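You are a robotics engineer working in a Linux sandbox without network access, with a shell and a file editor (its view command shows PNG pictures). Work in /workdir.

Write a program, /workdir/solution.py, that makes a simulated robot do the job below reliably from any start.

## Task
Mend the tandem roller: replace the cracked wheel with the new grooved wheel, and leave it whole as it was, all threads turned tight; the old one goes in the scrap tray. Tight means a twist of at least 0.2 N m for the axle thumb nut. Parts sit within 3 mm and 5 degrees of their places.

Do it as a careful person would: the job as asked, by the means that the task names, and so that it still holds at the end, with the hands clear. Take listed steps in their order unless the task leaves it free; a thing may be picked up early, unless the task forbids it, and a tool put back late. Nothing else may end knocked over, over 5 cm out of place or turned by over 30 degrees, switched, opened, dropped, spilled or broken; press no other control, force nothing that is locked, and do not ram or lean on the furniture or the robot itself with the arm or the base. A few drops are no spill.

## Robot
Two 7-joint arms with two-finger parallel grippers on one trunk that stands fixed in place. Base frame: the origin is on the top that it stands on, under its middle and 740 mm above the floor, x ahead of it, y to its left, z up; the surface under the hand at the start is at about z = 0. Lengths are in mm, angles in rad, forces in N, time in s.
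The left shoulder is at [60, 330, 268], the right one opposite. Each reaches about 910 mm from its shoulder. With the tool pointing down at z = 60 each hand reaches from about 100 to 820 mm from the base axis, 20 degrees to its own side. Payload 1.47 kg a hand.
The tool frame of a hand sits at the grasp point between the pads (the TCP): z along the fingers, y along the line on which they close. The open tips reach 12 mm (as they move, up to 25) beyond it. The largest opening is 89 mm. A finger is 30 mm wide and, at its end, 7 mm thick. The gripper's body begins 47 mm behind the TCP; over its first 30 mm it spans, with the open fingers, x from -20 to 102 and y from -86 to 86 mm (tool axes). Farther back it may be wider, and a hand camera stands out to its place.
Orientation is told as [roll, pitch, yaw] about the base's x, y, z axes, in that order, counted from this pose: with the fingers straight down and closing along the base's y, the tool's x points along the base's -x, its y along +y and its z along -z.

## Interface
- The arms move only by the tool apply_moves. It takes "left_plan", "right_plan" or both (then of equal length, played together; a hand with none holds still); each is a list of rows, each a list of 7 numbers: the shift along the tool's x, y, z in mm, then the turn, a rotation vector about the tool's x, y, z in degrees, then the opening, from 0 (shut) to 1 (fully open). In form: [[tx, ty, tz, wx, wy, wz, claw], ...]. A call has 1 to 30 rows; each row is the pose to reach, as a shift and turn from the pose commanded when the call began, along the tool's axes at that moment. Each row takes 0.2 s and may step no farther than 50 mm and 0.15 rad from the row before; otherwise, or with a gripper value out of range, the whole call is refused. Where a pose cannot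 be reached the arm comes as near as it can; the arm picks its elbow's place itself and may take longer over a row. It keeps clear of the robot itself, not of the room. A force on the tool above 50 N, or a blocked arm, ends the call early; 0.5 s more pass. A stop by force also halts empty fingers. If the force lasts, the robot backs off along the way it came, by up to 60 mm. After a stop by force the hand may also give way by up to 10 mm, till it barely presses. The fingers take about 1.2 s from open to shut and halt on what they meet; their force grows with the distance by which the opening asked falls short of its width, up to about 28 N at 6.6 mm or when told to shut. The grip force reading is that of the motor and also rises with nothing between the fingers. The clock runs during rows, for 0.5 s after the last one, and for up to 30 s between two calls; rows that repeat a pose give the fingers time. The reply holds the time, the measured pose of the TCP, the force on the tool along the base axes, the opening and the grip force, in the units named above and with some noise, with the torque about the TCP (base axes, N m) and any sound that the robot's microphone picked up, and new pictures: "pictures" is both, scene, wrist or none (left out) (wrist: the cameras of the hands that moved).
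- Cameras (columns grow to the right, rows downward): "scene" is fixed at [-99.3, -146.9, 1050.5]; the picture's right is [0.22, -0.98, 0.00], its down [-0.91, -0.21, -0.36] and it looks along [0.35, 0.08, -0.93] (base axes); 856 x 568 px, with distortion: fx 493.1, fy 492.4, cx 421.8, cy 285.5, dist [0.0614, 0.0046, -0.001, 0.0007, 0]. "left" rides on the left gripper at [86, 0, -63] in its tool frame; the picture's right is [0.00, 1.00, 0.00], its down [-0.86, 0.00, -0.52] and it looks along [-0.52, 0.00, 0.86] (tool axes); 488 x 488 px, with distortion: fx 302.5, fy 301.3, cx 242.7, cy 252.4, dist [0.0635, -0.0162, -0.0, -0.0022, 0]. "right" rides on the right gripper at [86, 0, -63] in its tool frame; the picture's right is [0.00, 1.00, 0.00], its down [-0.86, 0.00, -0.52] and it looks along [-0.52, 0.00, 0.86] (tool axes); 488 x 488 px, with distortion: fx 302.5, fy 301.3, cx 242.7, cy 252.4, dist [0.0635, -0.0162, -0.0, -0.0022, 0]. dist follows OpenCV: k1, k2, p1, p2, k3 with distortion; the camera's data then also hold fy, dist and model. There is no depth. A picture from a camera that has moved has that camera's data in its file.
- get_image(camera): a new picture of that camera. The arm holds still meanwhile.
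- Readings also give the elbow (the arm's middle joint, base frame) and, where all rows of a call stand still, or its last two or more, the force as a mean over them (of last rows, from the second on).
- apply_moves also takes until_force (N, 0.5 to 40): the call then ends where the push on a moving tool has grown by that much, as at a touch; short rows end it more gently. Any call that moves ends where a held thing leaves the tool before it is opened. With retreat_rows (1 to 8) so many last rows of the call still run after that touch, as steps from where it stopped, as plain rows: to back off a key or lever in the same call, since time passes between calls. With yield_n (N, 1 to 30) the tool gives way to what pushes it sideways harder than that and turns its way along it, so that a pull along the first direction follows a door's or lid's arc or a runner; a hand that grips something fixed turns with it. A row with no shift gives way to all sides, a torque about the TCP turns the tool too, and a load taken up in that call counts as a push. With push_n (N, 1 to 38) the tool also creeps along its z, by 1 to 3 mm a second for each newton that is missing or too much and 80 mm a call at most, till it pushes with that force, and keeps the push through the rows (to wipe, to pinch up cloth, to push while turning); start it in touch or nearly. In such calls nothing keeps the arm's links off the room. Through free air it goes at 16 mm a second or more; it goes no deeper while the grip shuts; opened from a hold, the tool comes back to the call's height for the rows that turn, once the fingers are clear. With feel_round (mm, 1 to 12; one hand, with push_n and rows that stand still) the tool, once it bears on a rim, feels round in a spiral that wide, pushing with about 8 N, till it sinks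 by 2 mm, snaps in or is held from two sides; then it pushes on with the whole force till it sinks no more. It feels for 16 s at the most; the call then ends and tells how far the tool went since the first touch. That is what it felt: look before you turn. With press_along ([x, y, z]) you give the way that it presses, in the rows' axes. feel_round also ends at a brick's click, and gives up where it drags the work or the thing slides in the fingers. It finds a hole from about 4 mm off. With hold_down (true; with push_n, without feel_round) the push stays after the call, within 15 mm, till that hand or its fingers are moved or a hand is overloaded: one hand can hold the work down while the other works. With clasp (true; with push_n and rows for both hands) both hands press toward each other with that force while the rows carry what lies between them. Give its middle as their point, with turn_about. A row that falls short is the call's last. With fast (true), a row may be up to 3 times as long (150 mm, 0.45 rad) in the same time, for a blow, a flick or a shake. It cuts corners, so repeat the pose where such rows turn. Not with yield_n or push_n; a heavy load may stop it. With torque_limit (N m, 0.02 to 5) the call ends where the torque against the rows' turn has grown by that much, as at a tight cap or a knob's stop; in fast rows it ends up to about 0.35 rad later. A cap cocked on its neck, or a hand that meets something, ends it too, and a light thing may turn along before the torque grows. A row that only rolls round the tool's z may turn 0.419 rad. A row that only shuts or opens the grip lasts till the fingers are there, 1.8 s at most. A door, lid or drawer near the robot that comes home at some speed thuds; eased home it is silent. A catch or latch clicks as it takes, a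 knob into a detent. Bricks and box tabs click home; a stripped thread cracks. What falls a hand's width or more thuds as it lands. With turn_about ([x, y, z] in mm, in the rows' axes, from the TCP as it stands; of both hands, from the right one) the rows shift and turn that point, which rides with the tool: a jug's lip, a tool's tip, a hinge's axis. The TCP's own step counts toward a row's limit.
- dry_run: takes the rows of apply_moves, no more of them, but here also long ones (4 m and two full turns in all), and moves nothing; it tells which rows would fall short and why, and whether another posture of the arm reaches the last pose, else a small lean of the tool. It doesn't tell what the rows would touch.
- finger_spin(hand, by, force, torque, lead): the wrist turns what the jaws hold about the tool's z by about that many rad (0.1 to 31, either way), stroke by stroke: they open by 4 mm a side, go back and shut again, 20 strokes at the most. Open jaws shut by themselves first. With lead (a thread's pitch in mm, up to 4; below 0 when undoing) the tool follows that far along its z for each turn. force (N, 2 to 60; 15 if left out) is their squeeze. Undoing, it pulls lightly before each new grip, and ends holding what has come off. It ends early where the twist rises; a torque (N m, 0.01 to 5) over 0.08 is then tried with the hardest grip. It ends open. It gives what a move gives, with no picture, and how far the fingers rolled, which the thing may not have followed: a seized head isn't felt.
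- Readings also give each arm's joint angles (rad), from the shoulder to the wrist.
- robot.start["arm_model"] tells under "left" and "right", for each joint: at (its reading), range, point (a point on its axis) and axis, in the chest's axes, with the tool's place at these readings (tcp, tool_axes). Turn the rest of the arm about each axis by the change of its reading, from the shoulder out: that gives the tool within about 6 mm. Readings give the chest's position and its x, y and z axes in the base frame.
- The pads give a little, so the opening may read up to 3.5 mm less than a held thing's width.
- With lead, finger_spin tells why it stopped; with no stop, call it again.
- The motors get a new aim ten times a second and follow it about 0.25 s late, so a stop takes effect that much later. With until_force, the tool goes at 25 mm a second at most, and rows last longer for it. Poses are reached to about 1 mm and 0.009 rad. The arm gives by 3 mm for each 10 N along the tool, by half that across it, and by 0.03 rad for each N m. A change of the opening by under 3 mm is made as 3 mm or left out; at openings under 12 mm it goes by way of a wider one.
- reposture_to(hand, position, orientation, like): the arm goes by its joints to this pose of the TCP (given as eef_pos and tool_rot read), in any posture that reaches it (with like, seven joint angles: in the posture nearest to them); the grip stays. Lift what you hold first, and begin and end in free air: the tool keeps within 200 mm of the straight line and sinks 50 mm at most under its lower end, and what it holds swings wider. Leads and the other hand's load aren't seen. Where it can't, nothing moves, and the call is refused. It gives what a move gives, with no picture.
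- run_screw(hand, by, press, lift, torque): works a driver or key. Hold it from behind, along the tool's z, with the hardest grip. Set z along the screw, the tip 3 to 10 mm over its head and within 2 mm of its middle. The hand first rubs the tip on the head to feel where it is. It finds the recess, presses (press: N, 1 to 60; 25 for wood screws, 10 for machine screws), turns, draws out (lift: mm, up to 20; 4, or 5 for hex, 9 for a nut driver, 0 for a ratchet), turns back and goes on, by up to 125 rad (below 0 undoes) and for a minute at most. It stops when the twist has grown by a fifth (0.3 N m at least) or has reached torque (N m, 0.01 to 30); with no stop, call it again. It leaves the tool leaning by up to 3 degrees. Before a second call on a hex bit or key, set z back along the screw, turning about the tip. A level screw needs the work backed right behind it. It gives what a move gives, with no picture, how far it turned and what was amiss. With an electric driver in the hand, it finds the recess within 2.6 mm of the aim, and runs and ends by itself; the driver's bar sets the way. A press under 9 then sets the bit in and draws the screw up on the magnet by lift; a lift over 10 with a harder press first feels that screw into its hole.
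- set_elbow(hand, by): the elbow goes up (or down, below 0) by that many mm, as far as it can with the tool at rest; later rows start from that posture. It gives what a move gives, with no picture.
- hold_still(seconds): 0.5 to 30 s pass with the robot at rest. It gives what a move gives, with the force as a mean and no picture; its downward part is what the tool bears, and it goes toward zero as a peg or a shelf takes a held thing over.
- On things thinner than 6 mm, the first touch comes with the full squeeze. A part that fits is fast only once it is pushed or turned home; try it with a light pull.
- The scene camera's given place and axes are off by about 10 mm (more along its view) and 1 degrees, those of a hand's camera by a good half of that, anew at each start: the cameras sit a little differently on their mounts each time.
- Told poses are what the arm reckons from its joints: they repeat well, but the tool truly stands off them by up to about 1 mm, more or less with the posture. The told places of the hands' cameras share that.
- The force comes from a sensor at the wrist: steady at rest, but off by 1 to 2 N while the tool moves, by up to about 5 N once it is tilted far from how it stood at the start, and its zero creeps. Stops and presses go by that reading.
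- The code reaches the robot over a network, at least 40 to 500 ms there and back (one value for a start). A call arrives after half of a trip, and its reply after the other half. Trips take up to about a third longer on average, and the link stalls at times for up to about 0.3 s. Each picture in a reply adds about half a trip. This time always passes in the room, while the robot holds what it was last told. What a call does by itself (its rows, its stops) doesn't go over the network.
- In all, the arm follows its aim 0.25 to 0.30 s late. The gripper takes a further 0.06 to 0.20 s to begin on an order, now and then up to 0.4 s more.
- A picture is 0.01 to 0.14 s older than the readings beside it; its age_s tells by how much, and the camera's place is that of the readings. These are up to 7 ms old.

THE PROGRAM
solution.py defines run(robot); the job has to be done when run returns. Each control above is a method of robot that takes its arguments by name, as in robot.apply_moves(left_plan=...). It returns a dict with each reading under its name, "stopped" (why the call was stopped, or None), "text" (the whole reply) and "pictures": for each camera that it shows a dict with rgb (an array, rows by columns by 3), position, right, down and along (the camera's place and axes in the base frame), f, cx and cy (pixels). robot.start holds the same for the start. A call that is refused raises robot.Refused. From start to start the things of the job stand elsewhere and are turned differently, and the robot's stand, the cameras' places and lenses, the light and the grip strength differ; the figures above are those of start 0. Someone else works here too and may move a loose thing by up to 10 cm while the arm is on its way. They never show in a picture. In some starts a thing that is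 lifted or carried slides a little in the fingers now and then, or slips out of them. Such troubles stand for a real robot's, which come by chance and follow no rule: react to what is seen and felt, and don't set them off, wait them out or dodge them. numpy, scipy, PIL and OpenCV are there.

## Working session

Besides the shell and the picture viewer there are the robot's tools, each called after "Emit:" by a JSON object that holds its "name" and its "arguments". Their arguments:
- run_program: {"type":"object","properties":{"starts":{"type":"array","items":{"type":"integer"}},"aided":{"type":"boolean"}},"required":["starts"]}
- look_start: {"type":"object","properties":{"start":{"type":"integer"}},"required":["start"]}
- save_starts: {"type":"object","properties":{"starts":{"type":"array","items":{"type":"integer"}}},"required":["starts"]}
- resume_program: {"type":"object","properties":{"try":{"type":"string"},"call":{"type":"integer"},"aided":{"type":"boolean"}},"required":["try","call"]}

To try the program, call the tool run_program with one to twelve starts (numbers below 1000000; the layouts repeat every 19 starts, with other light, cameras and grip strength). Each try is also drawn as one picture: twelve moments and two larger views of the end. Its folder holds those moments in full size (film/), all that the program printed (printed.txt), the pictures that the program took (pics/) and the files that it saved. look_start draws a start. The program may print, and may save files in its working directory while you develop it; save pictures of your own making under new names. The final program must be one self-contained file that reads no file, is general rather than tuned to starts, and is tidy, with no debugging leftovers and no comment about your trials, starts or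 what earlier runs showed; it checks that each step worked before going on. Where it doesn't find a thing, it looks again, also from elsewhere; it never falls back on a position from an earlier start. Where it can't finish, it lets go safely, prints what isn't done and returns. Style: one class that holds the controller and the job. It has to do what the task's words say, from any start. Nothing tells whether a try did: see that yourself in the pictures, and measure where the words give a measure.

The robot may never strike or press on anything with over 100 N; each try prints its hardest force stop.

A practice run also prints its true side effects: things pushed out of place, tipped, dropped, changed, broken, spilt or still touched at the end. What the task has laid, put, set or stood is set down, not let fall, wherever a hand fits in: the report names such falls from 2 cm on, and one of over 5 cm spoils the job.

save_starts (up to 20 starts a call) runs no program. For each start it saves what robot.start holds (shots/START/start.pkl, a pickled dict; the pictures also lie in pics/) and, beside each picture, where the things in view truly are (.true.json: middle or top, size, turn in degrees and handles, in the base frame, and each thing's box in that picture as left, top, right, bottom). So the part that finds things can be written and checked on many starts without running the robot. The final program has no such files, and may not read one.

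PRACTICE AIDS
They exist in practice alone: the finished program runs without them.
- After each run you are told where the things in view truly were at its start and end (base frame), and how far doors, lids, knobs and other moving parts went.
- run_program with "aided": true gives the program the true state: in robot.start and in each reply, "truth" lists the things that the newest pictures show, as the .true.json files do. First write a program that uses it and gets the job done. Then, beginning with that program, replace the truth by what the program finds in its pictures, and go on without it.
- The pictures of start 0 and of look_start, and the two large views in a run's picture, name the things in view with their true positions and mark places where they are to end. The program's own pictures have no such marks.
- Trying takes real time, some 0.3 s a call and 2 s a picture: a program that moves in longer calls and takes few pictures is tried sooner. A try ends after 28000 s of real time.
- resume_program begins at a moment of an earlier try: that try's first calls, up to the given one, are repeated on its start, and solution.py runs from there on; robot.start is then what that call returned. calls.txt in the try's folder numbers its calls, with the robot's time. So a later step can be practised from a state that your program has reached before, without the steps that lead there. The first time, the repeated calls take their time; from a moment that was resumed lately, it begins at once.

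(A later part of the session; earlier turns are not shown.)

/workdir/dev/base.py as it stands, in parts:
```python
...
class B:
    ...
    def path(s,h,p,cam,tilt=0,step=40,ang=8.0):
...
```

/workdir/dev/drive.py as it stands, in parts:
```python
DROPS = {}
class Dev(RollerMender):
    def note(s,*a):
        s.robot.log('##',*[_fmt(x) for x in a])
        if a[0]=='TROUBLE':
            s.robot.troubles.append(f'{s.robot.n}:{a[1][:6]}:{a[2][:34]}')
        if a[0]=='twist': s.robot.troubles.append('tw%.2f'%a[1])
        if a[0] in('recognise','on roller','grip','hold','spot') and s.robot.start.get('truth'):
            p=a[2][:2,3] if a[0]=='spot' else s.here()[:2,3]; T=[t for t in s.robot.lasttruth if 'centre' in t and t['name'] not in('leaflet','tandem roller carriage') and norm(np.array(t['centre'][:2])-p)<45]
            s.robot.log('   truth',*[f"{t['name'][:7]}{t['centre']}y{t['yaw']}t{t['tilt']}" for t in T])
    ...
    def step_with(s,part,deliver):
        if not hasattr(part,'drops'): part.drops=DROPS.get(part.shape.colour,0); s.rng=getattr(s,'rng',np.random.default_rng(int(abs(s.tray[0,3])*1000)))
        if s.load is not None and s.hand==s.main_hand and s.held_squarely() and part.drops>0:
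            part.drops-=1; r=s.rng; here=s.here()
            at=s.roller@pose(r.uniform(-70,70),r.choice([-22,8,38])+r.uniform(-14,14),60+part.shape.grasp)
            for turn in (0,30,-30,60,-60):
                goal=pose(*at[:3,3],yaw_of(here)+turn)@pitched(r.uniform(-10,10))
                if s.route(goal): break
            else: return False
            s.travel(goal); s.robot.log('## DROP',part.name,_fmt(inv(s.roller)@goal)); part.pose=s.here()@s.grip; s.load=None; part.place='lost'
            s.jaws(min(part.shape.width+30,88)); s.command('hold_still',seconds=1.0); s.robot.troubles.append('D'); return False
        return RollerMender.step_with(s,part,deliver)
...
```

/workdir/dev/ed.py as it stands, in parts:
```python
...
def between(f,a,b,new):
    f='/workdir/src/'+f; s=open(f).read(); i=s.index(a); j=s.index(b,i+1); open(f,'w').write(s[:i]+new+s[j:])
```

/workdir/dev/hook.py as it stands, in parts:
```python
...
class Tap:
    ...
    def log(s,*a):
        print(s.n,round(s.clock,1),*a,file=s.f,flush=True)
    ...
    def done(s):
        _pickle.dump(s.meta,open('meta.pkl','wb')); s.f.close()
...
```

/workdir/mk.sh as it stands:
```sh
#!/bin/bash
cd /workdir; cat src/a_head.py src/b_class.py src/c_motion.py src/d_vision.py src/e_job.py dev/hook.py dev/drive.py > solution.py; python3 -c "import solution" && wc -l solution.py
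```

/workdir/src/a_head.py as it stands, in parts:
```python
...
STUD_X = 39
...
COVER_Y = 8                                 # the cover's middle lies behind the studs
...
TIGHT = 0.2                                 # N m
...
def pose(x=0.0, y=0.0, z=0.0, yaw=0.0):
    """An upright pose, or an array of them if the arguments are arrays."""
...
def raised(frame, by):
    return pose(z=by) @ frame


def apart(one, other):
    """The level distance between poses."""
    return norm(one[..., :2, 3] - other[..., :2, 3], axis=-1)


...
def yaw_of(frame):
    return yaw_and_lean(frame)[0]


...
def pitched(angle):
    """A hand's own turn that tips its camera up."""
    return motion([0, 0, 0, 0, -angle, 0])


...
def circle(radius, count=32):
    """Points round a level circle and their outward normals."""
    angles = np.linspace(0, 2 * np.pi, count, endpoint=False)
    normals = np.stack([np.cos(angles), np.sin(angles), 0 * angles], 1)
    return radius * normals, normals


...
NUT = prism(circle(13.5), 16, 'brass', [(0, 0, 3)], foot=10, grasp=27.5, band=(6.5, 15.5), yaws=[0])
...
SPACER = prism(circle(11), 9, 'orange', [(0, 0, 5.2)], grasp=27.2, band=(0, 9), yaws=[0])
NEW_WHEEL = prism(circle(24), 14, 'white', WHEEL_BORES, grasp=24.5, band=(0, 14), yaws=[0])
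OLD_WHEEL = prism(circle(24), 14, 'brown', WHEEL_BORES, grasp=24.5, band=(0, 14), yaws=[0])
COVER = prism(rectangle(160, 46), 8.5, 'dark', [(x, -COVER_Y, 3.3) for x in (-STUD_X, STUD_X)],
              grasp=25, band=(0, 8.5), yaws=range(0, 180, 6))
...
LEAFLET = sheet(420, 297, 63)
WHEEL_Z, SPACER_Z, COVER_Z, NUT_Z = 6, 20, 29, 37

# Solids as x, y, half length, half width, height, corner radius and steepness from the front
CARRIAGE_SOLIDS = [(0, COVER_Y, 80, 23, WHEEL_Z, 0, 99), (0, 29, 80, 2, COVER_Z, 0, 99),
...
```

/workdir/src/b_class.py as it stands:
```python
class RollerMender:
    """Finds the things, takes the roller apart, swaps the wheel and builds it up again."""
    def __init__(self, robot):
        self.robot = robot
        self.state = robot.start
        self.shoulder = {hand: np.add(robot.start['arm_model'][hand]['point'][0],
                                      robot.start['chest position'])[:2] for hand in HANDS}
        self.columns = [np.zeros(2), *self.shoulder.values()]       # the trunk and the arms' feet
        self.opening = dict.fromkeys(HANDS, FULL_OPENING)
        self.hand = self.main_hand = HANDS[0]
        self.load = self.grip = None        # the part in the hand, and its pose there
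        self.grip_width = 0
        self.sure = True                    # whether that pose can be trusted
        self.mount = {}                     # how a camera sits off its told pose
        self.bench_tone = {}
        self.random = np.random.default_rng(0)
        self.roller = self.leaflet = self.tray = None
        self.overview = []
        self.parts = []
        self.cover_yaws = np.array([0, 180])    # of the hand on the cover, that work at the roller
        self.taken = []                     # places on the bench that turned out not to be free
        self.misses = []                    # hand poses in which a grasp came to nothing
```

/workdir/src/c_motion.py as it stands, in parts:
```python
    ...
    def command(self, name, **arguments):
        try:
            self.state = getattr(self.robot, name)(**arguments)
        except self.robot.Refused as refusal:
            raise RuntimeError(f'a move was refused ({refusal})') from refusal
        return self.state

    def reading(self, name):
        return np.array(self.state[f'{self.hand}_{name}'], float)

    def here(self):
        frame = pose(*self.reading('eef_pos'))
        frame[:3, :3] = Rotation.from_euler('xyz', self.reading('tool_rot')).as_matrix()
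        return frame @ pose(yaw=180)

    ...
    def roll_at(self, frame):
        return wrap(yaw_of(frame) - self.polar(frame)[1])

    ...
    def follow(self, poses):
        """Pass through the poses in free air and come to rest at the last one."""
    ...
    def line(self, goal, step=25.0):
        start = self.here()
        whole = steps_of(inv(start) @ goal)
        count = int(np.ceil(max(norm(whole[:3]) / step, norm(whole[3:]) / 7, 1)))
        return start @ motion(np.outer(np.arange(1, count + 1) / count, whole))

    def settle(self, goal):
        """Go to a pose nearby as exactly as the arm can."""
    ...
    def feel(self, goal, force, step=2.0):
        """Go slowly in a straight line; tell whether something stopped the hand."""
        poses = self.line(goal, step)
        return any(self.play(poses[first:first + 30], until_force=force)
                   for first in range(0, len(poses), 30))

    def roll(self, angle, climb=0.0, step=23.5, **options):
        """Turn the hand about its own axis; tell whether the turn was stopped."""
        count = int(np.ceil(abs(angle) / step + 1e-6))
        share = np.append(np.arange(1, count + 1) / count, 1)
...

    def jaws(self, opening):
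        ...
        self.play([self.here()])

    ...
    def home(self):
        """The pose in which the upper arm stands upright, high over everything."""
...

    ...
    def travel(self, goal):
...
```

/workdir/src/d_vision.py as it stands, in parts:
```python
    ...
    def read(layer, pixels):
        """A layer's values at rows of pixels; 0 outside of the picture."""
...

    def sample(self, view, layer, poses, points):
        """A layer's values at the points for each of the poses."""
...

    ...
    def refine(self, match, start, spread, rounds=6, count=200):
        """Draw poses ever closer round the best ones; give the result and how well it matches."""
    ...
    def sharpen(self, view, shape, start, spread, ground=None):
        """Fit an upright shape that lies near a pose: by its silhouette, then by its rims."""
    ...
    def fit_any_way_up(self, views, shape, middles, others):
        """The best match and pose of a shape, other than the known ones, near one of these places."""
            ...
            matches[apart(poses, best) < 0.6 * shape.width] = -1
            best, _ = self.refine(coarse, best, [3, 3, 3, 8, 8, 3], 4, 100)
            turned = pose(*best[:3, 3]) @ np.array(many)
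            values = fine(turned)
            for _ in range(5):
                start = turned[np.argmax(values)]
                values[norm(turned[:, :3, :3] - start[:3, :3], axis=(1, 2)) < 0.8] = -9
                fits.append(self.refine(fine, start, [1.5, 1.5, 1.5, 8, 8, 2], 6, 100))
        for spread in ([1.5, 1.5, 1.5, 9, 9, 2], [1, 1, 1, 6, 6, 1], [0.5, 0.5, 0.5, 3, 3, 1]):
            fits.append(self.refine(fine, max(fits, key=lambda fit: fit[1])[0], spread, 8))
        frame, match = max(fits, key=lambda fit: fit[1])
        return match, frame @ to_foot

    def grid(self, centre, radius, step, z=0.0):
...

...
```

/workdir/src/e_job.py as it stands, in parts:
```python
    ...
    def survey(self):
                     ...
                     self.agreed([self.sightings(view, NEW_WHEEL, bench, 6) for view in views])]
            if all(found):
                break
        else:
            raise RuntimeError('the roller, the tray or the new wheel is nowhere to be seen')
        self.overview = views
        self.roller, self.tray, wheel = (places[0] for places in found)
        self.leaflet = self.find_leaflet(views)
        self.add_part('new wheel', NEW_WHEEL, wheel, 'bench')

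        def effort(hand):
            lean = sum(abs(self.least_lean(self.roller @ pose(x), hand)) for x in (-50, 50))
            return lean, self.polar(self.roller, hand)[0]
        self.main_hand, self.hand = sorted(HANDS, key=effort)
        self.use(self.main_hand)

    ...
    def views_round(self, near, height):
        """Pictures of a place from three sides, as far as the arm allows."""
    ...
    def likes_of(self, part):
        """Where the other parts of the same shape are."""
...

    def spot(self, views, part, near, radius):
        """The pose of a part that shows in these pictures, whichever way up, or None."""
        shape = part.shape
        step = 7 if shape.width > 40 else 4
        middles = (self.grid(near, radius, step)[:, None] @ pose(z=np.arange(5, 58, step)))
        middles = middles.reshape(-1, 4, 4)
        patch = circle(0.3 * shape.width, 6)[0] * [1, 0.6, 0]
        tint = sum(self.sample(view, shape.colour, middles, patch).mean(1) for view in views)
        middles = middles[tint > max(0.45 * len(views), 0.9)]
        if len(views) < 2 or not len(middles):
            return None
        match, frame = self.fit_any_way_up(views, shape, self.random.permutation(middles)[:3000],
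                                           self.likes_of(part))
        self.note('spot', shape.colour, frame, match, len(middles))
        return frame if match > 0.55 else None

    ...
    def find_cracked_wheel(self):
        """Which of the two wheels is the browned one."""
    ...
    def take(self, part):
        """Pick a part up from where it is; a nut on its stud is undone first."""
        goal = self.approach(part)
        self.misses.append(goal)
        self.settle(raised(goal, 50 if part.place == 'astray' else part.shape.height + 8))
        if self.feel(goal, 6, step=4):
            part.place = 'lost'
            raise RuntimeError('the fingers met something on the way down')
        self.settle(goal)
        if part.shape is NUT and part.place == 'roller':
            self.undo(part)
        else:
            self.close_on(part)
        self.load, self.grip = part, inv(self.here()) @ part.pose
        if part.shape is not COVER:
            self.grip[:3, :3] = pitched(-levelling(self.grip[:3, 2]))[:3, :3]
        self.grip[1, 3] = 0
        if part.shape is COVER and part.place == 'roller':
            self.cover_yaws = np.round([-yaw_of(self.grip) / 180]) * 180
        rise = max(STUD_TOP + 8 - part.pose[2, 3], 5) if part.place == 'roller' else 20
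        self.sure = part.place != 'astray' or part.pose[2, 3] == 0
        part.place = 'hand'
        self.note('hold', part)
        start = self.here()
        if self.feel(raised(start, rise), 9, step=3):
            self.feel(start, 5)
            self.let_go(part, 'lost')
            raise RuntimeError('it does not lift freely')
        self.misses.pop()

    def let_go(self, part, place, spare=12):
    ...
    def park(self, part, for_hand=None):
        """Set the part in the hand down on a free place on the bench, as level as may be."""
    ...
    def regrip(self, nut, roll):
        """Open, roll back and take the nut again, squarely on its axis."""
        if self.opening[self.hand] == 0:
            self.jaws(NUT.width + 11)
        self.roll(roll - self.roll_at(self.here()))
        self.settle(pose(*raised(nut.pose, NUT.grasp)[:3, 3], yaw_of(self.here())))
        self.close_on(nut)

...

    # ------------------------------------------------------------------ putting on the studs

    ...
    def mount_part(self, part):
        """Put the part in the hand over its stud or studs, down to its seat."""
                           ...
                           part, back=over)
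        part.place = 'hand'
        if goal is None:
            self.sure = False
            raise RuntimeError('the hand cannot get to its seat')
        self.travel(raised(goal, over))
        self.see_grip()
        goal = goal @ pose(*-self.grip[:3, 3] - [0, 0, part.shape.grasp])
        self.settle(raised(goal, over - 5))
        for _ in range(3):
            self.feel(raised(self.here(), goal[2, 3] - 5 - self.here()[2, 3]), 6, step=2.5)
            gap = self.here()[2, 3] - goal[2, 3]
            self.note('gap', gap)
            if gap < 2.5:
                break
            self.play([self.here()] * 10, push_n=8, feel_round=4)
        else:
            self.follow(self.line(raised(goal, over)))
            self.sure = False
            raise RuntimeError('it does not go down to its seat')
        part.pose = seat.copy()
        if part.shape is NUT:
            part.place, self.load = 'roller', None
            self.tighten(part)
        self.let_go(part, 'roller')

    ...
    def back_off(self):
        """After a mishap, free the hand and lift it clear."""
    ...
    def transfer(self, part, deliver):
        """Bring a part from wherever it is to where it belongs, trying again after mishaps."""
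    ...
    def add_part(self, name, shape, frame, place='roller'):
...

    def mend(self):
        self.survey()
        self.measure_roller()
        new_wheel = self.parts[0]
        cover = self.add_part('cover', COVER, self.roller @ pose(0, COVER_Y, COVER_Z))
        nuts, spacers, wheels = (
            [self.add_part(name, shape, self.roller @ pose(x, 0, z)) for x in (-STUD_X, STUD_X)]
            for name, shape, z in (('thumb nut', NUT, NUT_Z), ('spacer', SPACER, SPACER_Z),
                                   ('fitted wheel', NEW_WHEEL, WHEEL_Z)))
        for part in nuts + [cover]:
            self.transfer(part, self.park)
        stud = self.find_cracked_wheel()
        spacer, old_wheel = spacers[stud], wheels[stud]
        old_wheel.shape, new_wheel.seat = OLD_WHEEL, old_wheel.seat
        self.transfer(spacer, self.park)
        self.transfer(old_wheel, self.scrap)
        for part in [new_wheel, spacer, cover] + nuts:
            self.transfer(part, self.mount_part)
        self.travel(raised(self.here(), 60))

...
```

```bash
cd /workdir && for f in runs/01[3-8]*/log.txt; do grep -H -A5 "since the first touch" $f | grep -v -E "##|truth" | sed -e 's/apply_ //; s/<step_with//g; s/ q \[[^]]*\]//; s/runs.//; s/.log.txt//' | cut -c1-230; done | head -70; for f in runs/01[3-8]*/log.txt; do echo $f $(grep "roll<tighten" $f | grep -o " g [0-9.]*" | awk '{s+=$2;n++} END{if(n) printf "%.1f", s/n}') $(grep "## twist" $f | awk '{print $5}'); done | awk 'NF>1'
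```

```text
013_start1:411 616.0 mount_part<transfer<mend l [512.0, 62.1, 68.5] yaw -28.8 lean 0.8 F [-0.8, 10.6, 8.5] Tz 0.0 w 26.4 g 27.5 the left tool went since the first touch: [1.4, -1.8, -1.5]
013_start1-412 617.0 feel<mount_part<transfer<mend l [512.0, 62.4, 68.4] yaw -28.7 lean 0.6 F [-2.5, 11.7, 13.0] Tz 0.02 w 26.4 g 27.7
013_start1-413 617.0 dry first_short<roll_range<tighten<mount_part
013_start1-414 617.0 dry first_short<roll_range<tighten<mount_part
013_start1-415 619.6 roll<stroke<tighten<mount_part l [508.4, 62.7, 67.6] yaw -168.5 lean 1.0 F [-9.1, 14.5, 16.7] Tz 0.1 w 26.1 g 27.7
013_start6:288 479.2 mount_part<transfer<mend r [511.4, -64.7, 30.4] yaw -90.3 lean 0.2 F [0.7, -0.4, 6.6] Tz 0.0 w 46.8 g 26.2 the right tool went since the first touch: [-0.5, -0.4, -0.3]
013_start6-289 480.5 feel<mount_part<transfer<mend r [511.0, -64.8, 30.5] yaw -90.2 lean 0.1 F [1.7, 1.8, -0.2] Tz 0.0 w 46.8 g 26.3 stopped in row 2 (right hand): the force on the tool changed by as much as was asked; the command
013_start6-290 481.8 jaws<let_go<mount_part<transfer r [509.2, -66.1, 30.6] yaw -90.2 lean 0.1 F [0.0, 0.1, -0.1] Tz 0.0 w 59.5 g 0.0
013_start6-291 483.2 follow<let_go<mount_part<transfer r [509.6, -66.3, 75.6] yaw -90.2 lean 0.1 F [0.0, -0.2, -0.1] Tz -0.01 w 59.5 g 0.1
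013_start6-292 483.2 dry first_short<can_reach<choose<approach
015_start10:461 627.5 mount_part<transfer<mend r [242.8, -147.9, 53.4] yaw 90.0 lean 0.4 F [-0.1, 0.2, 0.4] Tz 0.03 w 45.9 g 20.7 the right tool went since the first touch: [-0.4, 1.1, -19.1] stopped in row 10 (right hand): it san
015_start10-462 629.0 feel<mount_part<transfer<mend r [243.0, -148.0, 53.4] yaw 90.0 lean 0.4 F [0.1, 0.1, 0.3] Tz 0.03 w 45.9 g 21.1 stopped in row 3 (right hand): the force on the tool changed by as much as was asked; the comman
015_start10-463 630.4 jaws<let_go<mount_part<transfer r [242.9, -147.9, 53.4] yaw 90.0 lean 0.4 F [-0.2, 0.0, 0.2] Tz 0.02 w 58.4 g 0.1
015_start10-464 631.9 follow<let_go<mount_part<transfer r [242.4, -148.1, 98.4] yaw 90.0 lean 0.5 F [-0.2, -0.1, 0.1] Tz 0.0 w 58.4 g 0.0
015_start10-465 631.9 dry first_short<route<choose<approach
016_start14:428 679.6 mount_part<transfer<mend r [388.9, -65.4, 68.6] yaw -7.9 lean 0.9 F [2.9, 0.0, 7.3] Tz 0.0 w 26.0 g 27.6 the right tool went since the first touch: [0.3, -1.4, -2.0]
016_start14-429 681.0 feel<mount_part<transfer<mend r [388.8, -65.3, 68.7] yaw -7.9 lean 0.9 F [-0.1, -1.1, 0.9] Tz -0.01 w 26.0 g 27.7 stopped in row 2 (right hand): the force on the tool changed by as much as was asked; the comm
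016_start14-430 681.0 dry first_short<roll_range<tighten<mount_part
016_start14-431 681.0 dry first_short<roll_range<tighten<mount_part
016_start14-432 683.5 roll<stroke<tighten<mount_part r [388.6, -65.6, 68.4] yaw -107.7 lean 1.1 F [0.1, -0.8, 0.4] Tz -0.03 w 26.0 g 28.1
016_start7:333 504.2 mount_part<transfer<mend l [587.9, 65.9, 46.1] yaw 90.1 lean 1.2 F [0.8, -0.2, 0.4] Tz 0.0 w 21.1 g 22.6 the left tool went since the first touch: [-2.1, 1.0, -0.1] stopped in row 10 (left hand): it sank and b
016_start7-334 505.6 feel<mount_part<transfer<mend l [588.2, 65.8, 46.1] yaw 90.1 lean 1.2 F [0.5, -0.3, 0.7] Tz 0.01 w 21.1 g 22.7 stopped in row 2 (left hand): the force on the tool changed by as much as was asked; the commanded
016_start7-335 507.1 jaws<let_go<mount_part<transfer l [588.1, 65.9, 46.0] yaw 90.1 lean 1.2 F [0.3, 0.0, 0.0] Tz 0.0 w 33.7 g 0.0
016_start7-336 508.5 follow<let_go<mount_part<transfer l [588.0, 66.2, 91.6] yaw 90.1 lean 1.2 F [0.4, -0.1, 0.3] Tz 0.0 w 33.7 g 0.2
016_start7-337 508.5 dry first_short<route<choose<approach
--
016_start7:377 570.6 mount_part<transfer<mend l [589.2, 66.1, 69.9] yaw -25.8 lean 0.6 F [-1.6, 0.7, 1.4] Tz 0.02 w 25.8 g 22.5 the left tool went since the first touch: [-1.2, 0.0, -4.9] stopped in row 10 (left hand): it sank and
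016_start7-378 572.1 feel<mount_part<transfer<mend l [589.4, 66.0, 69.9] yaw -25.9 lean 0.5 F [0.2, 0.0, 0.4] Tz 0.0 w 25.8 g 23.0 stopped in row 2 (left hand): the force on the tool changed by as much as was asked; the commanded 
016_start7-379 572.1 dry first_short<roll_range<tighten<mount_part
016_start7-380 572.1 dry first_short<roll_range<tighten<mount_part
016_start7-381 575.0 roll<stroke<tighten<mount_part l [589.5, 65.8, 69.7] yaw -166.0 lean 0.6 F [0.0, -0.6, 0.3] Tz 0.02 w 25.8 g 22.7
018_start13:296 448.1 mount_part<transfer l [588.4, 65.5, 28.2] yaw -92.4 lean 0.3 F [-1.0, 2.8, 10.5] Tz 0.0 w 46.3 g 17.9 the left tool went since the first touch: [-0.4, 0.4, -2.1]
018_start13-297 449.1 feel<mount_part l [588.7, 65.1, 28.0] yaw -92.4 lean 0.3 F [-2.3, 2.9, 13.5] Tz 0.01 w 46.3 g 18.3
018_start13-298 451.3 jaws<let_go<mount_part l [588.1, 65.0, 27.9] yaw -92.4 lean 0.1 F [0.3, -0.5, 0.6] Tz 0.03 w 59.5 g 0.0
018_start13-299 452.6 follow<let_go<mount_part l [586.2, 65.6, 64.2] yaw -92.4 lean 0.1 F [0.2, -0.2, 0.3] Tz 0.03 w 59.5 g 0.0
018_start13-300 453.6 follow<let_go<mount_part l [588.5, 64.2, 28.8] yaw -92.4 lean 0.1 F [0.9, -0.6, 0.7] Tz 0.03 w 59.5 g 0.0
runs/013_start1/log.txt 27.8 0.34 0.34
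runs/013_start6/log.txt 28.0 0.35 0.34
runs/015_start0/log.txt 27.8 0.31 0.30
runs/015_start10/log.txt 20.8 0.25 0.27
runs/015_start9/log.txt 28.0 0.32 0.29
runs/016_start12/log.txt 27.7 0.36 0.31
runs/016_start14/log.txt 28.0 0.30 0.33
runs/016_start16/log.txt 27.8 0.32
runs/016_start7/log.txt 22.8 0.26
runs/018_start13/log.txt 19.9 0.24 0.23
runs/018_start18/log.txt 27.7 0.33 0.32
runs/018_start5/log.txt 27.9 0.31 0.32
runs/018_start8/log.txt 27.9 0.34 0.34
```

```bash
cd /workdir && tail -8 runs/018_start13/calls.txt | cut -c1-200; cat > dev/e_twist.py <<'EOF'
def run(robot):
    t=Tap(robot); t.troubles=[]
    st=robot.start
    m=RollerMender.__new__(RollerMender); m.robot=t; t.ctl=m; m.hand='left'; m.state=st; m.opening={'left':0,'right':88}; m.load=None; m.mount={}
    m.shoulder={'left':np.array([60,330.]),'right':np.array([60,-330.])}
    m.command('hold_still',seconds=0.5)
    c=m.here()[:3,3].copy()
    def yaw(tag):
        r=t.get_image(camera='left'); T=[x for x in r['truth'] if x['name']=='axle thumb nut' and abs(x['centre'][0]-511)<10]
        print(tag,[(x['yaw'],x['centre']) for x in T],end=' | ')
    def back():
        m.jaws(38); yaw('open'); m.roll(130-m.roll_at(m.here())); m.settle(pose(*c,yaw_of(m.here()))); m.jaws(0)
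    back()
    for step,fast in ((11,False),(23.5,False),(23.5,False),(45,True),(70,True)):
        for lim in (0.24,0.28,0.32):
            s=m.roll(-80 if not fast else -90,step=step,torque_limit=lim,**({'fast':True} if fast else {}))
            print(step,lim,'STOP' if s else '-',end=', ')
        back(); print()
    m.jaws(38)
    r=m.command('finger_spin',hand='left',by=3.0,force=60,torque=0.35,lead=1.0); print(r['text'][-300:]); yaw('spin')
    t.done()
EOF
cat src/a_head.py src/b_class.py src/c_motion.py src/d_vision.py src/e_job.py dev/hook.py dev/e_twist.py > solution.py
```

```text
531 814.1 s apply_moves
532 815.2 s apply_moves
533 816.3 s apply_moves
534 817.4 s apply_moves
535 819.2 s apply_moves
536 820.5 s apply_moves
537 820.6 s dry_run
538 821.9 s apply_moves
```

Emit:
{"name": "resume_program", "arguments": {"try": "018_start13", "call": 534, "aided": true}}

```text
start 13: the program crashed; ended at 870 s after 33 calls; force stops 0; side effects: tr nut1 is still touched; picture: runs/019_start13/film.png
truly, at the start (base frame, mm): grooved wheel middle [729.0, -6.0, 7.0], turned -125.0 degrees; grooved wheel middle [511.0, 65.0, 13.0], turned 180.0 degrees; carriage cover middle [550.0, 57.0, 34.0], turned 180.0 degrees; axle thumb nut middle [589.0, 65.0, 45.0], turned 180.0 degrees; axle thumb nut middle [511.0, 65.0, 45.0], turned 180.0 degrees; cracked wheel middle [589.0, 65.0, 13.0], turned 180.0 degrees; scrap tray top [250.0, 80.0, 4.0], turned 180.0 degrees; leaflet middle [660.0, -200.0, 133.0], turned 167.0 degrees; tandem roller carriage middle [550.0, 57.0, 24.0], turned 180.0 degrees; scrap tray middle [250.0, 80.0, 15.0], turned 180.0 degrees
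truly, at the end (base frame, mm): grooved wheel middle [589.0, 65.0, 13.0], turned 163.0 degrees; grooved wheel middle [510.0, 65.0, 13.0], turned 179.0 degrees; carriage cover middle [549.0, 57.0, 33.0], turned 180.0 degrees; axle thumb nut middle [589.0, 65.0, 45.0], turned -124.0 degrees; axle thumb nut middle [511.0, 65.0, 45.0], turned 16.0 degrees; cracked wheel middle [249.0, 78.0, 11.0], turned -1.0 degrees; scrap tray top [250.0, 80.0, 4.0], turned 180.0 degrees; tandem roller carriage middle [550.0, 57.0, 24.0], turned 180.0 degrees; scrap tray middle [250.0, 80.0, 15.0], turned 180.0 degrees; short offcut middle [304.0, -555.0, 422.0], turned -2.0 degrees; leaflet middle [660.0, -200.0, 133.0], turned 167.0 degrees
open [(18.0, [510.0, 64.0, 45.0])] | 11 0.24 STOP, 11 0.28 -, 11 0.32 -, open [(17.0, [511.0, 65.0, 45.0])] | 
23.5 0.24 -, 23.5 0.28 -, 23.5 0.32 -, open [(17.0, [511.0, 65.0, 45.0])] | 
23.5 0.24 STOP, 23.5 0.28 -, 23.5 0.32 -, open [(16.0, [511.0, 65.0, 45.0])] | 
Traceback (most recent call last):
  File "solution.py", line 215, in command
    self.state = getattr(self.robot, name)(**arguments)
                 ~~~~~~~~~~~~~~~~~~~~~~~~~^^^^^^^^^^^^^
  File "solution.py", line 1374, in call
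    try: rep=getattr(s._r,name)(**kw)
             ~~~~~~~~~~~~~~~~~~^^^^^^
Refused: row 1 steps farther than a row can; nothing moved

The above exception was the direct cause of the following exception:

Traceback (most recent call last):
  File "solution.py", line 1416, in run
    s=m.roll(-80 if not fast else -90,step=step,torque_limit=lim,**({'fast':True} if fast else {}))
  File "solution.py", line 294, in roll
    return self.play(self.here() @ pose(z=climb * share, yaw=angle * share), **options)
           ~~~~~~~~~^^^^^^^^^^^^^^^^^^^^^^^^^^^^^^^^^^^^^^^^^^^^^^^^^^^^^^^^^^^^^^^^^^^
  File "solution.py", line 245, in play
    stopped = self.command('apply_moves', **{self.hand + '_plan': self.rows(poses)},
              ~~~~~~~~~~~~^^^^^^^^^^^^^^^^^^^^^^^^^^^^^^^^^^^^^^^^^^^^^^^^^^^^^^^^^^
  File "solution.py", line 217, in command
    raise RuntimeError(f'a move was refused ({refusal})') from refusal
RuntimeError: a move was refused (row 1 steps farther than a row can; nothing moved)
```

```bash
cd /workdir && python3 - <<'EOF'
import sys; sys.path.insert(0,'dev'); from ed import *
# --- insertion by pecking
between('e_job.py',"        self.settle(raised(goal, over - 5))\n","        if part.shape is NUT:\n            part.place, self.load",'''        gap = over
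        for aside in SEARCH:
            self.settle(pose(*aside[:2], min(over - 5, gap + 2.5)) @ goal)
            self.feel(raised(self.here(), goal[2, 3] - 5 - self.here()[2, 3]), 6, step=2.5)
            gap = self.here()[2, 3] - goal[2, 3]
            self.note('gap', gap, aside)
            if gap < 2.5:
                break
        else:
            self.follow(self.line(raised(goal, over)))
            self.sure = False
            raise RuntimeError('it does not go down to its seat')
        part.pose = pose(*aside) @ seat
''')
sub('a_head.py','''WHEEL_Z, SPACER_Z, COVER_Z, NUT_Z = 6, 20, 29, 37
''','''WHEEL_Z, SPACER_Z, COVER_Z, NUT_Z = 6, 20, 29, 37
SEARCH = np.vstack([np.zeros((2, 3)), circle(1.3, 6)[0], circle(2.6, 10)[0]])   # round a stud
''')
# --- twist
between('e_job.py',"        self.jaws(NUT.width + 11)\n        slack =","    # ------------------------------------------------------------------ putting",'''        twist = self.turn_on(nut, low, high)
        if twist < 1.25 * TIGHT:
            twist = max(twist, self.turn_on(nut, low, high))
        if twist < 1.05 * TIGHT:
            raise RuntimeError('the nut is not tight enough')
        nut.pose[2, 3] = NUT_Z

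    def turn_on(self, nut, low, high):
        """Turn a seated nut on in small steps; give the greatest twist that it took."""
        self.jaws(NUT.width + 11)
        slack = self.reading('ft_torque')[2]
        self.regrip(nut, min(high, max(self.roll_at(self.here()), low + 130)))
        twist = 0
        for count in range(min(int((self.roll_at(self.here()) - low) / 5), 26)):
            self.roll(-5)
            twist = max(twist, self.reading('ft_torque')[2] - slack)
            if twist > 1.45 * TIGHT or (count > 14 and twist > 1.25 * TIGHT):
                break
        self.note('twist', twist, count)
        return twist

''')
# --- spot: rank the places
between('e_job.py',"        step = 7 if shape.width > 40 else 4\n","        self.note('spot'",'''        step = max(shape.width / 7, radius / 60)
        middles = (self.grid(near, radius, step)[:, None] @ pose(z=np.arange(5, 58, step)))
        middles = middles.reshape(-1, 4, 4)

        def tint(reach):
            points = circle(reach * shape.width, 6)[0]
            return sum(self.sample(view, shape.colour, middles, points).mean(1) for view in views)
        if len(views) > 1:
            middles = middles[tint(0.25) > 0.45 * len(views)]
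        if len(views) < 2 or not len(middles):
            return None
        middles = middles[np.argsort(0.6 * tint(0.9) - tint(0.25))[:3000]]
        match, frame = self.fit_any_way_up(views, shape, middles, self.likes_of(part))
''')
sub('e_job.py',"5) if part.place == 'roller' else 20","5) if part.place != 'bench' else 20")
# --- the job as steps
i=open('src/e_job.py').read().index("    def mend(self):")
s=open('src/e_job.py').read()[:i]+'''    def open_roller(self):
        self.cover = self.add_part('cover', COVER, self.roller @ pose(0, COVER_Y, COVER_Z))
        self.nuts, self.spacers, self.wheels = (
            [self.add_part(name, shape, self.roller @ pose(x, 0, z)) for x in (-STUD_X, STUD_X)]
            for name, shape, z in (('thumb nut', NUT, NUT_Z), ('spacer', SPACER, SPACER_Z),
                                   ('wheel', NEW_WHEEL, WHEEL_Z)))
        for part in (*self.nuts, self.cover):
            self.transfer(part, self.park)

    def remove_cracked_wheel(self):
        self.stud = self.find_cracked_wheel()
        wheel = self.wheels[self.stud]
        wheel.name, wheel.shape, self.new_wheel.seat = 'cracked wheel', OLD_WHEEL, wheel.seat
        self.transfer(self.spacers[self.stud], self.park)
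        self.transfer(wheel, self.scrap)

    def fit_new_wheel(self):
        for part in (self.new_wheel, self.spacers[self.stud]):
            self.transfer(part, self.mount_part)

    def close_roller(self):
        for part in (self.cover, *self.nuts):
            self.transfer(part, self.mount_part)

    def inspect(self):
        """See from several sides that the cover and the nuts sit in their places."""
        views = self.views_round(self.roller, 150)
        self.travel(self.home())
        for part in (self.cover, *self.nuts):
            matches = [self.sharpen(view, part.shape, part.seat, [1, 1, 0, 0, 0, 0]) for view in views]
            self.note('inspect', part, [(apart(frame, part.seat), match) for frame, match in matches])
            if sum(match > 0.4 and apart(frame, part.seat) < 3 for frame, match in matches) < len(views) / 2:
                raise RuntimeError(f'the {part.name} is not seen in its place')

    def give_up(self):
        """Set down what the hand holds, and lift the hand clear."""
        with suppress(RuntimeError):
            if self.load:
                self.park(self.load)
        with suppress(RuntimeError):
            if self.load:
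                self.feel(raised(self.here(), -self.here()[2, 3]), 4)
                self.let_go(self.load, 'astray')
        with suppress(RuntimeError):
            self.back_off()

    def mend(self):
        steps = [('find the roller, the tray and the new wheel', self.survey),
                 ('measure the roller', self.measure_roller),
                 ('take off the nuts and the cover', self.open_roller),
                 ('lay the cracked wheel in the scrap tray', self.remove_cracked_wheel),
                 ('fit the new wheel and its spacer', self.fit_new_wheel),
                 ('put the cover on and turn the nuts tight', self.close_roller),
                 ('check the mended roller', self.inspect)]
        for index, (_, step) in enumerate(steps):
            try:
                step()
            except Exception as trouble:
                self.note('FAILED', trouble)
                print(f'Stopped: {trouble}. Not done:', '; '.join(name for name, _ in steps[index:]))
                self.give_up()
                return
        print('The roller is mended, and the cracked wheel lies in the scrap tray.')

    def note(self, *things):
        pass

'''
open('src/e_job.py','w').write(s)
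sub('e_job.py',"        self.add_part('new wheel', NEW_WHEEL, wheel, 'bench')","        self.new_wheel = self.add_part('new wheel', NEW_WHEEL, wheel, 'bench')")
sub('b_class.py','''        self.parts = []
''','''        self.parts = []
        self.new_wheel = self.cover = None
        self.nuts = self.spacers = self.wheels = ()     # one of each for each stud
        self.stud = None                    # the one with the cracked wheel
''')
d=open('dev/drive.py').read()
d=d.replace("        if a[0]=='twist':","        if a[0]=='FAILED': s.robot.log(_tb.format_exc())\n        if a[0]=='gap' and a[1]>2.5: s.robot.troubles.append('p')\n        if a[0]=='twist':")
d=d[:d.index('def run(robot)')]+'''    def mount_part(s,part):
        if not BIAS: return RollerMender.mount_part(s,part)
        seat=part.seat; a=s.rng.uniform(0,6.3); part.seat=pose(BIAS*np.cos(a),BIAS*np.sin(a))@seat
        try: return RollerMender.mount_part(s,part)
        finally: part.seat=seat
def run(robot):
    t=Tap(robot); t.troubles=[]; m=Dev(t); t.ctl=m
    m.mend(); print(*t.troubles[:40]); t.done()
'''
d=d.replace("DROPS = {}","DROPS = {}\nBIAS = 0")
d=d.replace("if not hasattr(part,'drops'): part.drops=DROPS.get(part.shape.colour,0); s.rng=getattr(s,'rng',np.random.default_rng(int(abs(s.tray[0,3])*1000)))","if not hasattr(part,'drops'): part.drops=DROPS.get(part.shape.colour,0); s.rng=getattr(s,'rng',None) or np.random.default_rng(int(abs(s.roller[0,3])*1000))")
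open('dev/drive.py','w').write(d)
EOF
sed -i "s/^DROPS = .*/DROPS = {'brass':2,'dark':1,'orange':1,'brown':1,'white':1}/; s/^BIAS = .*/BIAS = 2.0/" dev/drive.py; ./mk.sh; python3 dev/lint.py; OMP_NUM_THREADS=1 python3 dev/v8.py all '01[78]_*' | cut -c1-130 | grep -v "start0 [34][0-9][0-9] dark"
```

```text
1503 solution.py
unused methods []
unused globals []
017_start0 152 brass [207.  111.7   8.8] t177 m1.85 1.4s truth None 
017_start0 181 brass [258.3 135.8  15. ] t103 m1.12 1.4s truth ([258.0, 134.0, 14.0], 90) err 2.1 13 <<<<
017_start0 211 brass [255.5 136.6   7.7] t1 m1.82 1.5s truth ([255.0, 136.0, 8.0], 0) err 0.8 1
017_start0 284 brass [77.6 66.7  8.9] t179 m1.89 1.5s truth ([77.0, 66.0, 8.0], 180) err 1.2 1
017_start0 313 brass [101.1  76.    8. ] t4 m1.67 1.3s truth ([100.0, 75.0, 8.0], 0) err 1.5 4
017_start1 137 brass [545.7 -15.8   8.2] t177 m1.86 1.2s truth None 
017_start5 224 brass [209.8 189.5  45.3] t2 m1.86 1.5s truth ([210.0, 189.0, 46.0], 0) err 0.9 2
017_start5 252 brass [265.9 251.1   7.7] t3 m2.00 1.4s truth ([266.0, 250.0, 8.0], 0) err 1.2 3
017_start5 276 brass [230.3 215.1   6.9] t0 m1.22 1.5s truth ([230.0, 215.0, 8.0], 180) err 1.2 180 <<<<
017_start6 137 brass [507.4 -45.7  45.2] t2 m1.77 1.3s truth ([507.0, -45.0, 46.0], 0) err 1.1 2
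017_start6 163 brass [ 550.7 -144.6    7.8] t1 m1.87 1.2s truth ([550.0, -144.0, 8.0], 0) err 1.0 1
017_start6 222 brass [532.4 -18.3   8.8] t178 m1.50 1.2s truth None 
017_start6 266 dark [ 506.9 -104.1   14.2] t29 m1.50 2.3s truth ([507.0, -104.0, 15.0], 29) err 0.8 0
017_start6 293 dark [ 509.2 -108.7   13. ] t25 m1.65 2.3s truth ([509.0, -108.0, 14.0], 26) err 1.3 1
017_start6 325 dark [ 391.  -106.     3.5] t0 m1.80 2.4s truth ([391.0, -106.0, 4.0], 0) err 0.5 0
017_start6 350 dark [500.7 -21.1  34.1] t23 m1.59 2.7s truth None 
017_start6 376 dark [ 416.8 -145.4    3.4] t0 m1.72 2.3s truth None 
017_start6 422 orange [508.3  -5.2   5.1] t178 m1.84 1.3s truth None 
017_start6 446 orange [ 684.4 -119.6    4.6] t177 m1.82 1.3s truth None 
017_start6 458 orange [ 684.8 -119.6    4.9] t178 m1.87 1.1s truth None 
017_start6 482 orange [541.8 -97.9   4.9] t179 m1.84 1.3s truth None 
017_start6 523 brown [ 597.6 -109.5   16.7] t154 m1.50 1.2s truth None 
017_start6 552 brown [ 570.1 -224.9    7.1] t179 m1.69 1.2s truth None 
017_start6 577 brown [ 437.  -100.5   10.4] t172 m1.42 1.2s truth None 
017_start6 589 brown [ 436.8 -100.5   10.3] t172 m1.51 1.1s truth None 
017_start6 618 brown [391.5 -65.3   7. ] t180 m1.68 1.1s truth None 
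017_start6 670 white [585.5  26.3   7.9] t1 m1.76 1.3s truth None 
017_start6 694 white [434.4 -56.6   7.5] t1 m1.87 1.3s truth None 
017_start6 706 white [434.6 -56.8   7.8] t0 m1.80 1.2s truth None 
018_start13 360 dark [549.  222.6   3.5] t0 m1.61 2.3s truth ([550.0, 223.0, 4.0], 0) err 1.2 0
018_start18 423 orange [236.6 194.4   5. ] t179 m1.71 1.3s truth ([237.0, 195.0, 5.0], 0) err 0.7 1
018_start18 435 orange [236.5 194.2   5. ] t179 m1.84 1.0s truth ([237.0, 195.0, 5.0], 0) err 1.0 1
018_start8 254 brown [588.   65.2  13.2] t178 m1.11 1.1s truth ([589.0, 65.0, 13.0], 0) err 1.0 2
```

```bash
cd /workdir && python3 - <<'EOF'
import sys; sys.path.insert(0,'dev'); from ed import *
sub('d_vision.py','''        for spread in ([1.5, 1.5, 1.5, 9, 9, 2], [1, 1, 1, 6, 6, 1], [0.5, 0.5, 0.5, 3, 3, 1]):
            fits.append(self.refine(fine, max(fits, key=lambda fit: fit[1])[0], spread, 8))
''','''        turned_over = to_foot @ pose(z=shape.height) @ pitched(180) @ inv(to_foot)
        for spread in ([1.5, 1.5, 2, 9, 9, 2], [1, 1, 1.5, 6, 6, 1], [0.5, 0.5, 0.5, 3, 3, 1]):
            best, _ = max(fits, key=lambda fit: fit[1])
            fits += [self.refine(fine, start, spread, 8) for start in (best, best @ turned_over)]
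''')
EOF
./mk.sh; OMP_NUM_THREADS=1 python3 dev/v8.py brass '01[78]_*' | cut -c1-130
```

```text
1505 solution.py
017_start0 152 brass [207.1 111.5   8.7] t176 m1.85 1.9s truth None 
017_start0 181 brass [258.3 135.8  15. ] t103 m1.12 1.9s truth ([258.0, 134.0, 14.0], 90) err 2.1 13 <<<<
017_start0 211 brass [255.5 136.6   7.7] t1 m1.82 2.0s truth ([255.0, 136.0, 8.0], 0) err 0.8 1
017_start0 284 brass [77.6 66.7  8.8] t179 m1.89 1.9s truth ([77.0, 66.0, 8.0], 180) err 1.2 1
017_start0 313 brass [101.   76.1   8. ] t3 m1.67 1.8s truth ([100.0, 75.0, 8.0], 0) err 1.5 3
017_start1 137 brass [545.7 -15.8   8.2] t177 m1.86 2.0s truth None 
017_start5 224 brass [209.8 189.5  45.3] t2 m1.86 2.1s truth ([210.0, 189.0, 46.0], 0) err 0.9 2
017_start5 252 brass [265.8 251.1   7.7] t3 m2.00 2.0s truth ([266.0, 250.0, 8.0], 0) err 1.2 3
017_start5 276 brass [230.5 214.5   9.5] t177 m1.49 1.8s truth ([230.0, 215.0, 8.0], 180) err 1.7 3
017_start6 137 brass [507.4 -45.7  45.2] t2 m1.77 1.8s truth ([507.0, -45.0, 46.0], 0) err 1.1 2
017_start6 163 brass [ 550.7 -144.5    7.9] t2 m1.86 1.7s truth ([550.0, -144.0, 8.0], 0) err 0.9 2
017_start6 222 brass [532.3 -18.3   8.8] t178 m1.50 1.7s truth None 
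```

Emit:
{"name": "run_program", "arguments": {"starts": [1,0,16,10], "aided": true}}

```text
start 1: the program ran to its end; ended at 174 s after 140 calls; force stops 0; side effects: tr nut0 on the floor; picture: runs/020_start1/film.png
truly, at the start (base frame, mm): grooved wheel middle [679.0, 167.0, 7.0], turned 22.0 degrees; grooved wheel middle [511.0, 65.0, 13.0], turned 180.0 degrees; carriage cover middle [550.0, 57.0, 34.0], turned 180.0 degrees; axle thumb nut middle [589.0, 65.0, 45.0], turned 180.0 degrees; axle thumb nut middle [511.0, 65.0, 45.0], turned 180.0 degrees; cracked wheel middle [589.0, 65.0, 13.0], turned 180.0 degrees; scrap tray top [250.0, 80.0, 4.0], turned 180.0 degrees; scrap tray middle [250.0, 80.0, 15.0], turned 180.0 degrees; tandem roller carriage middle [550.0, 57.0, 24.0], turned 180.0 degrees; leaflet middle [667.0, -162.0, 133.0], turned -175.0 degrees
truly, at the end (base frame, mm): grooved wheel middle [679.0, 167.0, 7.0], turned 22.0 degrees; grooved wheel middle [510.0, 64.0, 13.0], turned 180.0 degrees; carriage cover middle [549.0, 56.0, 34.0], turned 180.0 degrees; axle thumb nut middle [510.0, 64.0, 45.0], turned -180.0 degrees; cracked wheel middle [588.0, 64.0, 13.0], turned 180.0 degrees; scrap tray top [250.0, 80.0, 4.0], turned 180.0 degrees; tandem roller carriage middle [549.0, 56.0, 24.0], turned 180.0 degrees; scrap tray middle [250.0, 80.0, 15.0], turned 180.0 degrees; leaflet middle [667.0, -162.0, 133.0], turned -175.0 degrees; short offcut middle [304.0, -555.0, 422.0], turned -2.0 degrees
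Stopped: the thumb nut: the hand cannot get at it. Not done: take off the nuts and the cover; lay the cracked wheel in the scrap tray; fit the new wheel and its spacer; put the cover on and turn the nuts tight; check the mended roller
D 140:thumb :the hand cannot get at it 140:thumb :the hand cannot get at it 140:thumb :the hand cannot get at it 140:thumb :the hand cannot get at it 140:thumb :the hand cannot get at it 140:thumb :the hand cannot get at it

start 0: the program ran to its end; ended at 549 s after 409 calls; force stops 0; side effects: none; picture: runs/020_start0/film.png
truly, at the start (base frame, mm): grooved wheel middle [317.0, 239.0, 7.0], turned 117.0 degrees; grooved wheel middle [135.0, 61.0, 13.0], turned -90.0 degrees; carriage cover middle [143.0, 100.0, 34.0], turned -90.0 degrees; axle thumb nut middle [135.0, 139.0, 45.0], turned -90.0 degrees; axle thumb nut middle [135.0, 61.0, 45.0], turned -90.0 degrees; cracked wheel middle [135.0, 139.0, 13.0], turned -90.0 degrees; scrap tray top [120.0, -200.0, 4.0], turned -90.0 degrees; leaflet middle [494.0, 183.0, 133.0], turned -85.0 degrees; scrap tray middle [120.0, -200.0, 15.0], turned -90.0 degrees
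truly, at the end (base frame, mm): spacer collar middle [135.0, 140.0, 25.0], turned -90.0 degrees; grooved wheel middle [135.0, 62.0, 13.0], turned -90.0 degrees; spacer collar middle [135.0, 62.0, 25.0], turned -90.0 degrees; carriage cover middle [195.0, 154.0, 8.0], turned -90.0 degrees; axle thumb nut middle [255.0, 139.0, 8.0], turned 46.0 degrees; axle thumb nut middle [235.0, 66.0, 8.0], turned -36.0 degrees; cracked wheel middle [135.0, 140.0, 13.0], turned -90.0 degrees; scrap tray top [120.0, -200.0, 4.0], turned -90.0 degrees; tandem roller carriage middle [143.0, 101.0, 24.0], turned -90.0 degrees; leaflet middle [494.0, 183.0, 133.0], turned -85.0 degrees; scrap tray middle [120.0, -200.0, 15.0], turned -90.0 degrees
Stopped: the cover: the hand cannot get at it. Not done: take off the nuts and the cover; lay the cracked wheel in the scrap tray; fit the new wheel and its spacer; put the cover on and turn the nuts tight; check the mended roller
D D 182:thumb :it left the fingers D D 409:cover:the hand cannot get at it 409:cover:the hand cannot get at it 409:cover:the hand cannot get at it 409:cover:the hand cannot get at it 409:cover:the hand cannot get at it 409:cover:the hand cannot get at it

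start 16: the program ran to its end; ended at 694 s after 463 calls; force stops 0; side effects: none; picture: runs/020_start16/film.png
truly, at the start (base frame, mm): grooved wheel middle [429.0, 26.0, 7.0], turned 86.0 degrees; grooved wheel middle [589.0, -65.0, 13.0], turned 0.0 degrees; carriage cover middle [550.0, -57.0, 34.0], turned 0.0 degrees; axle thumb nut middle [511.0, -65.0, 45.0], turned 0.0 degrees; axle thumb nut middle [589.0, -65.0, 45.0], turned 0.0 degrees; cracked wheel middle [511.0, -65.0, 13.0], turned 0.0 degrees; scrap tray top [850.0, -80.0, 4.0], turned 0.0 degrees; leaflet middle [610.0, 181.0, 133.0], turned -4.0 degrees; tandem roller carriage middle [550.0, -57.0, 24.0], turned 0.0 degrees
truly, at the end (base frame, mm): grooved wheel middle [429.0, 26.0, 7.0], turned 86.0 degrees; spacer collar middle [511.0, -65.0, 25.0], turned 0.0 degrees; grooved wheel middle [589.0, -65.0, 13.0], turned 0.0 degrees; spacer collar middle [589.0, -65.0, 25.0], turned 0.0 degrees; carriage cover middle [532.0, -16.0, 19.0], turned 0.0 degrees; axle thumb nut middle [540.0, -152.0, 8.0], turned 71.0 degrees; axle thumb nut middle [451.0, -144.0, 8.0], turned -38.0 degrees; cracked wheel middle [511.0, -65.0, 13.0], turned 0.0 degrees; scrap tray top [850.0, -80.0, 4.0], turned 0.0 degrees; tandem roller carriage middle [550.0, -57.0, 24.0], turned 0.0 degrees; leaflet middle [610.0, 181.0, 133.0], turned -4.0 degrees; scrap tray middle [850.0, -80.0, 15.0], turned 0.0 degrees; short offcut middle [796.0, 555.0, 422.0], turned 178.0 degrees; short offcut middle [784.0, 620.0, 422.0], turned 179.0 degrees
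Stopped: the cover: the hand cannot get at it. Not done: take off the nuts and the cover; lay the cracked wheel in the scrap tray; fit the new wheel and its spacer; put the cover on and turn the nuts tight; check the mended roller
125:thumb :it left the fingers D D D D 463:cover:the hand cannot get at it 463:cover:the hand cannot get at it 463:cover:the hand cannot get at it 463:cover:the hand cannot get at it 463:cover:the hand cannot get at it 463:cover:the hand cannot get at it

start 10: the program ran to its end; ended at 1535 s after 933 calls; force stops 0; side effects: none; picture: runs/020_start10/film.png
truly, at the start (base frame, mm): grooved wheel middle [323.0, 131.0, 7.0], turned -101.0 degrees; grooved wheel middle [235.0, -189.0, 13.0], turned -90.0 degrees; carriage cover middle [243.0, -150.0, 34.0], turned -90.0 degrees; axle thumb nut middle [235.0, -111.0, 45.0], turned -90.0 degrees; axle thumb nut middle [235.0, -189.0, 45.0], turned -90.0 degrees; cracked wheel middle [235.0, -111.0, 13.0], turned -90.0 degrees; scrap tray top [220.0, -450.0, 4.0], turned -90.0 degrees; leaflet middle [561.0, -165.0, 133.0], turned -87.0 degrees; scrap tray middle [220.0, -450.0, 15.0], turned -90.0 degrees; tandem roller carriage middle [243.0, -150.0, 24.0], turned -90.0 degrees
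truly, at the end (base frame, mm): grooved wheel middle [235.0, -111.0, 13.0], turned -163.0 degrees; grooved wheel middle [236.0, -189.0, 13.0], turned -88.0 degrees; carriage cover middle [243.0, -150.0, 33.0], turned -90.0 degrees; axle thumb nut middle [236.0, -111.0, 45.0], turned -23.0 degrees; axle thumb nut middle [235.0, -189.0, 45.0], turned 51.0 degrees; cracked wheel middle [220.0, -451.0, 11.0], turned 78.0 degrees; scrap tray top [220.0, -450.0, 4.0], turned -90.0 degrees
The roller is mended, and the cracked wheel lies in the scrap tray.
D D D D D D D p p p p p p p p p p p p p p p p p p p p p p p p tw0.26 D tw0.26
```

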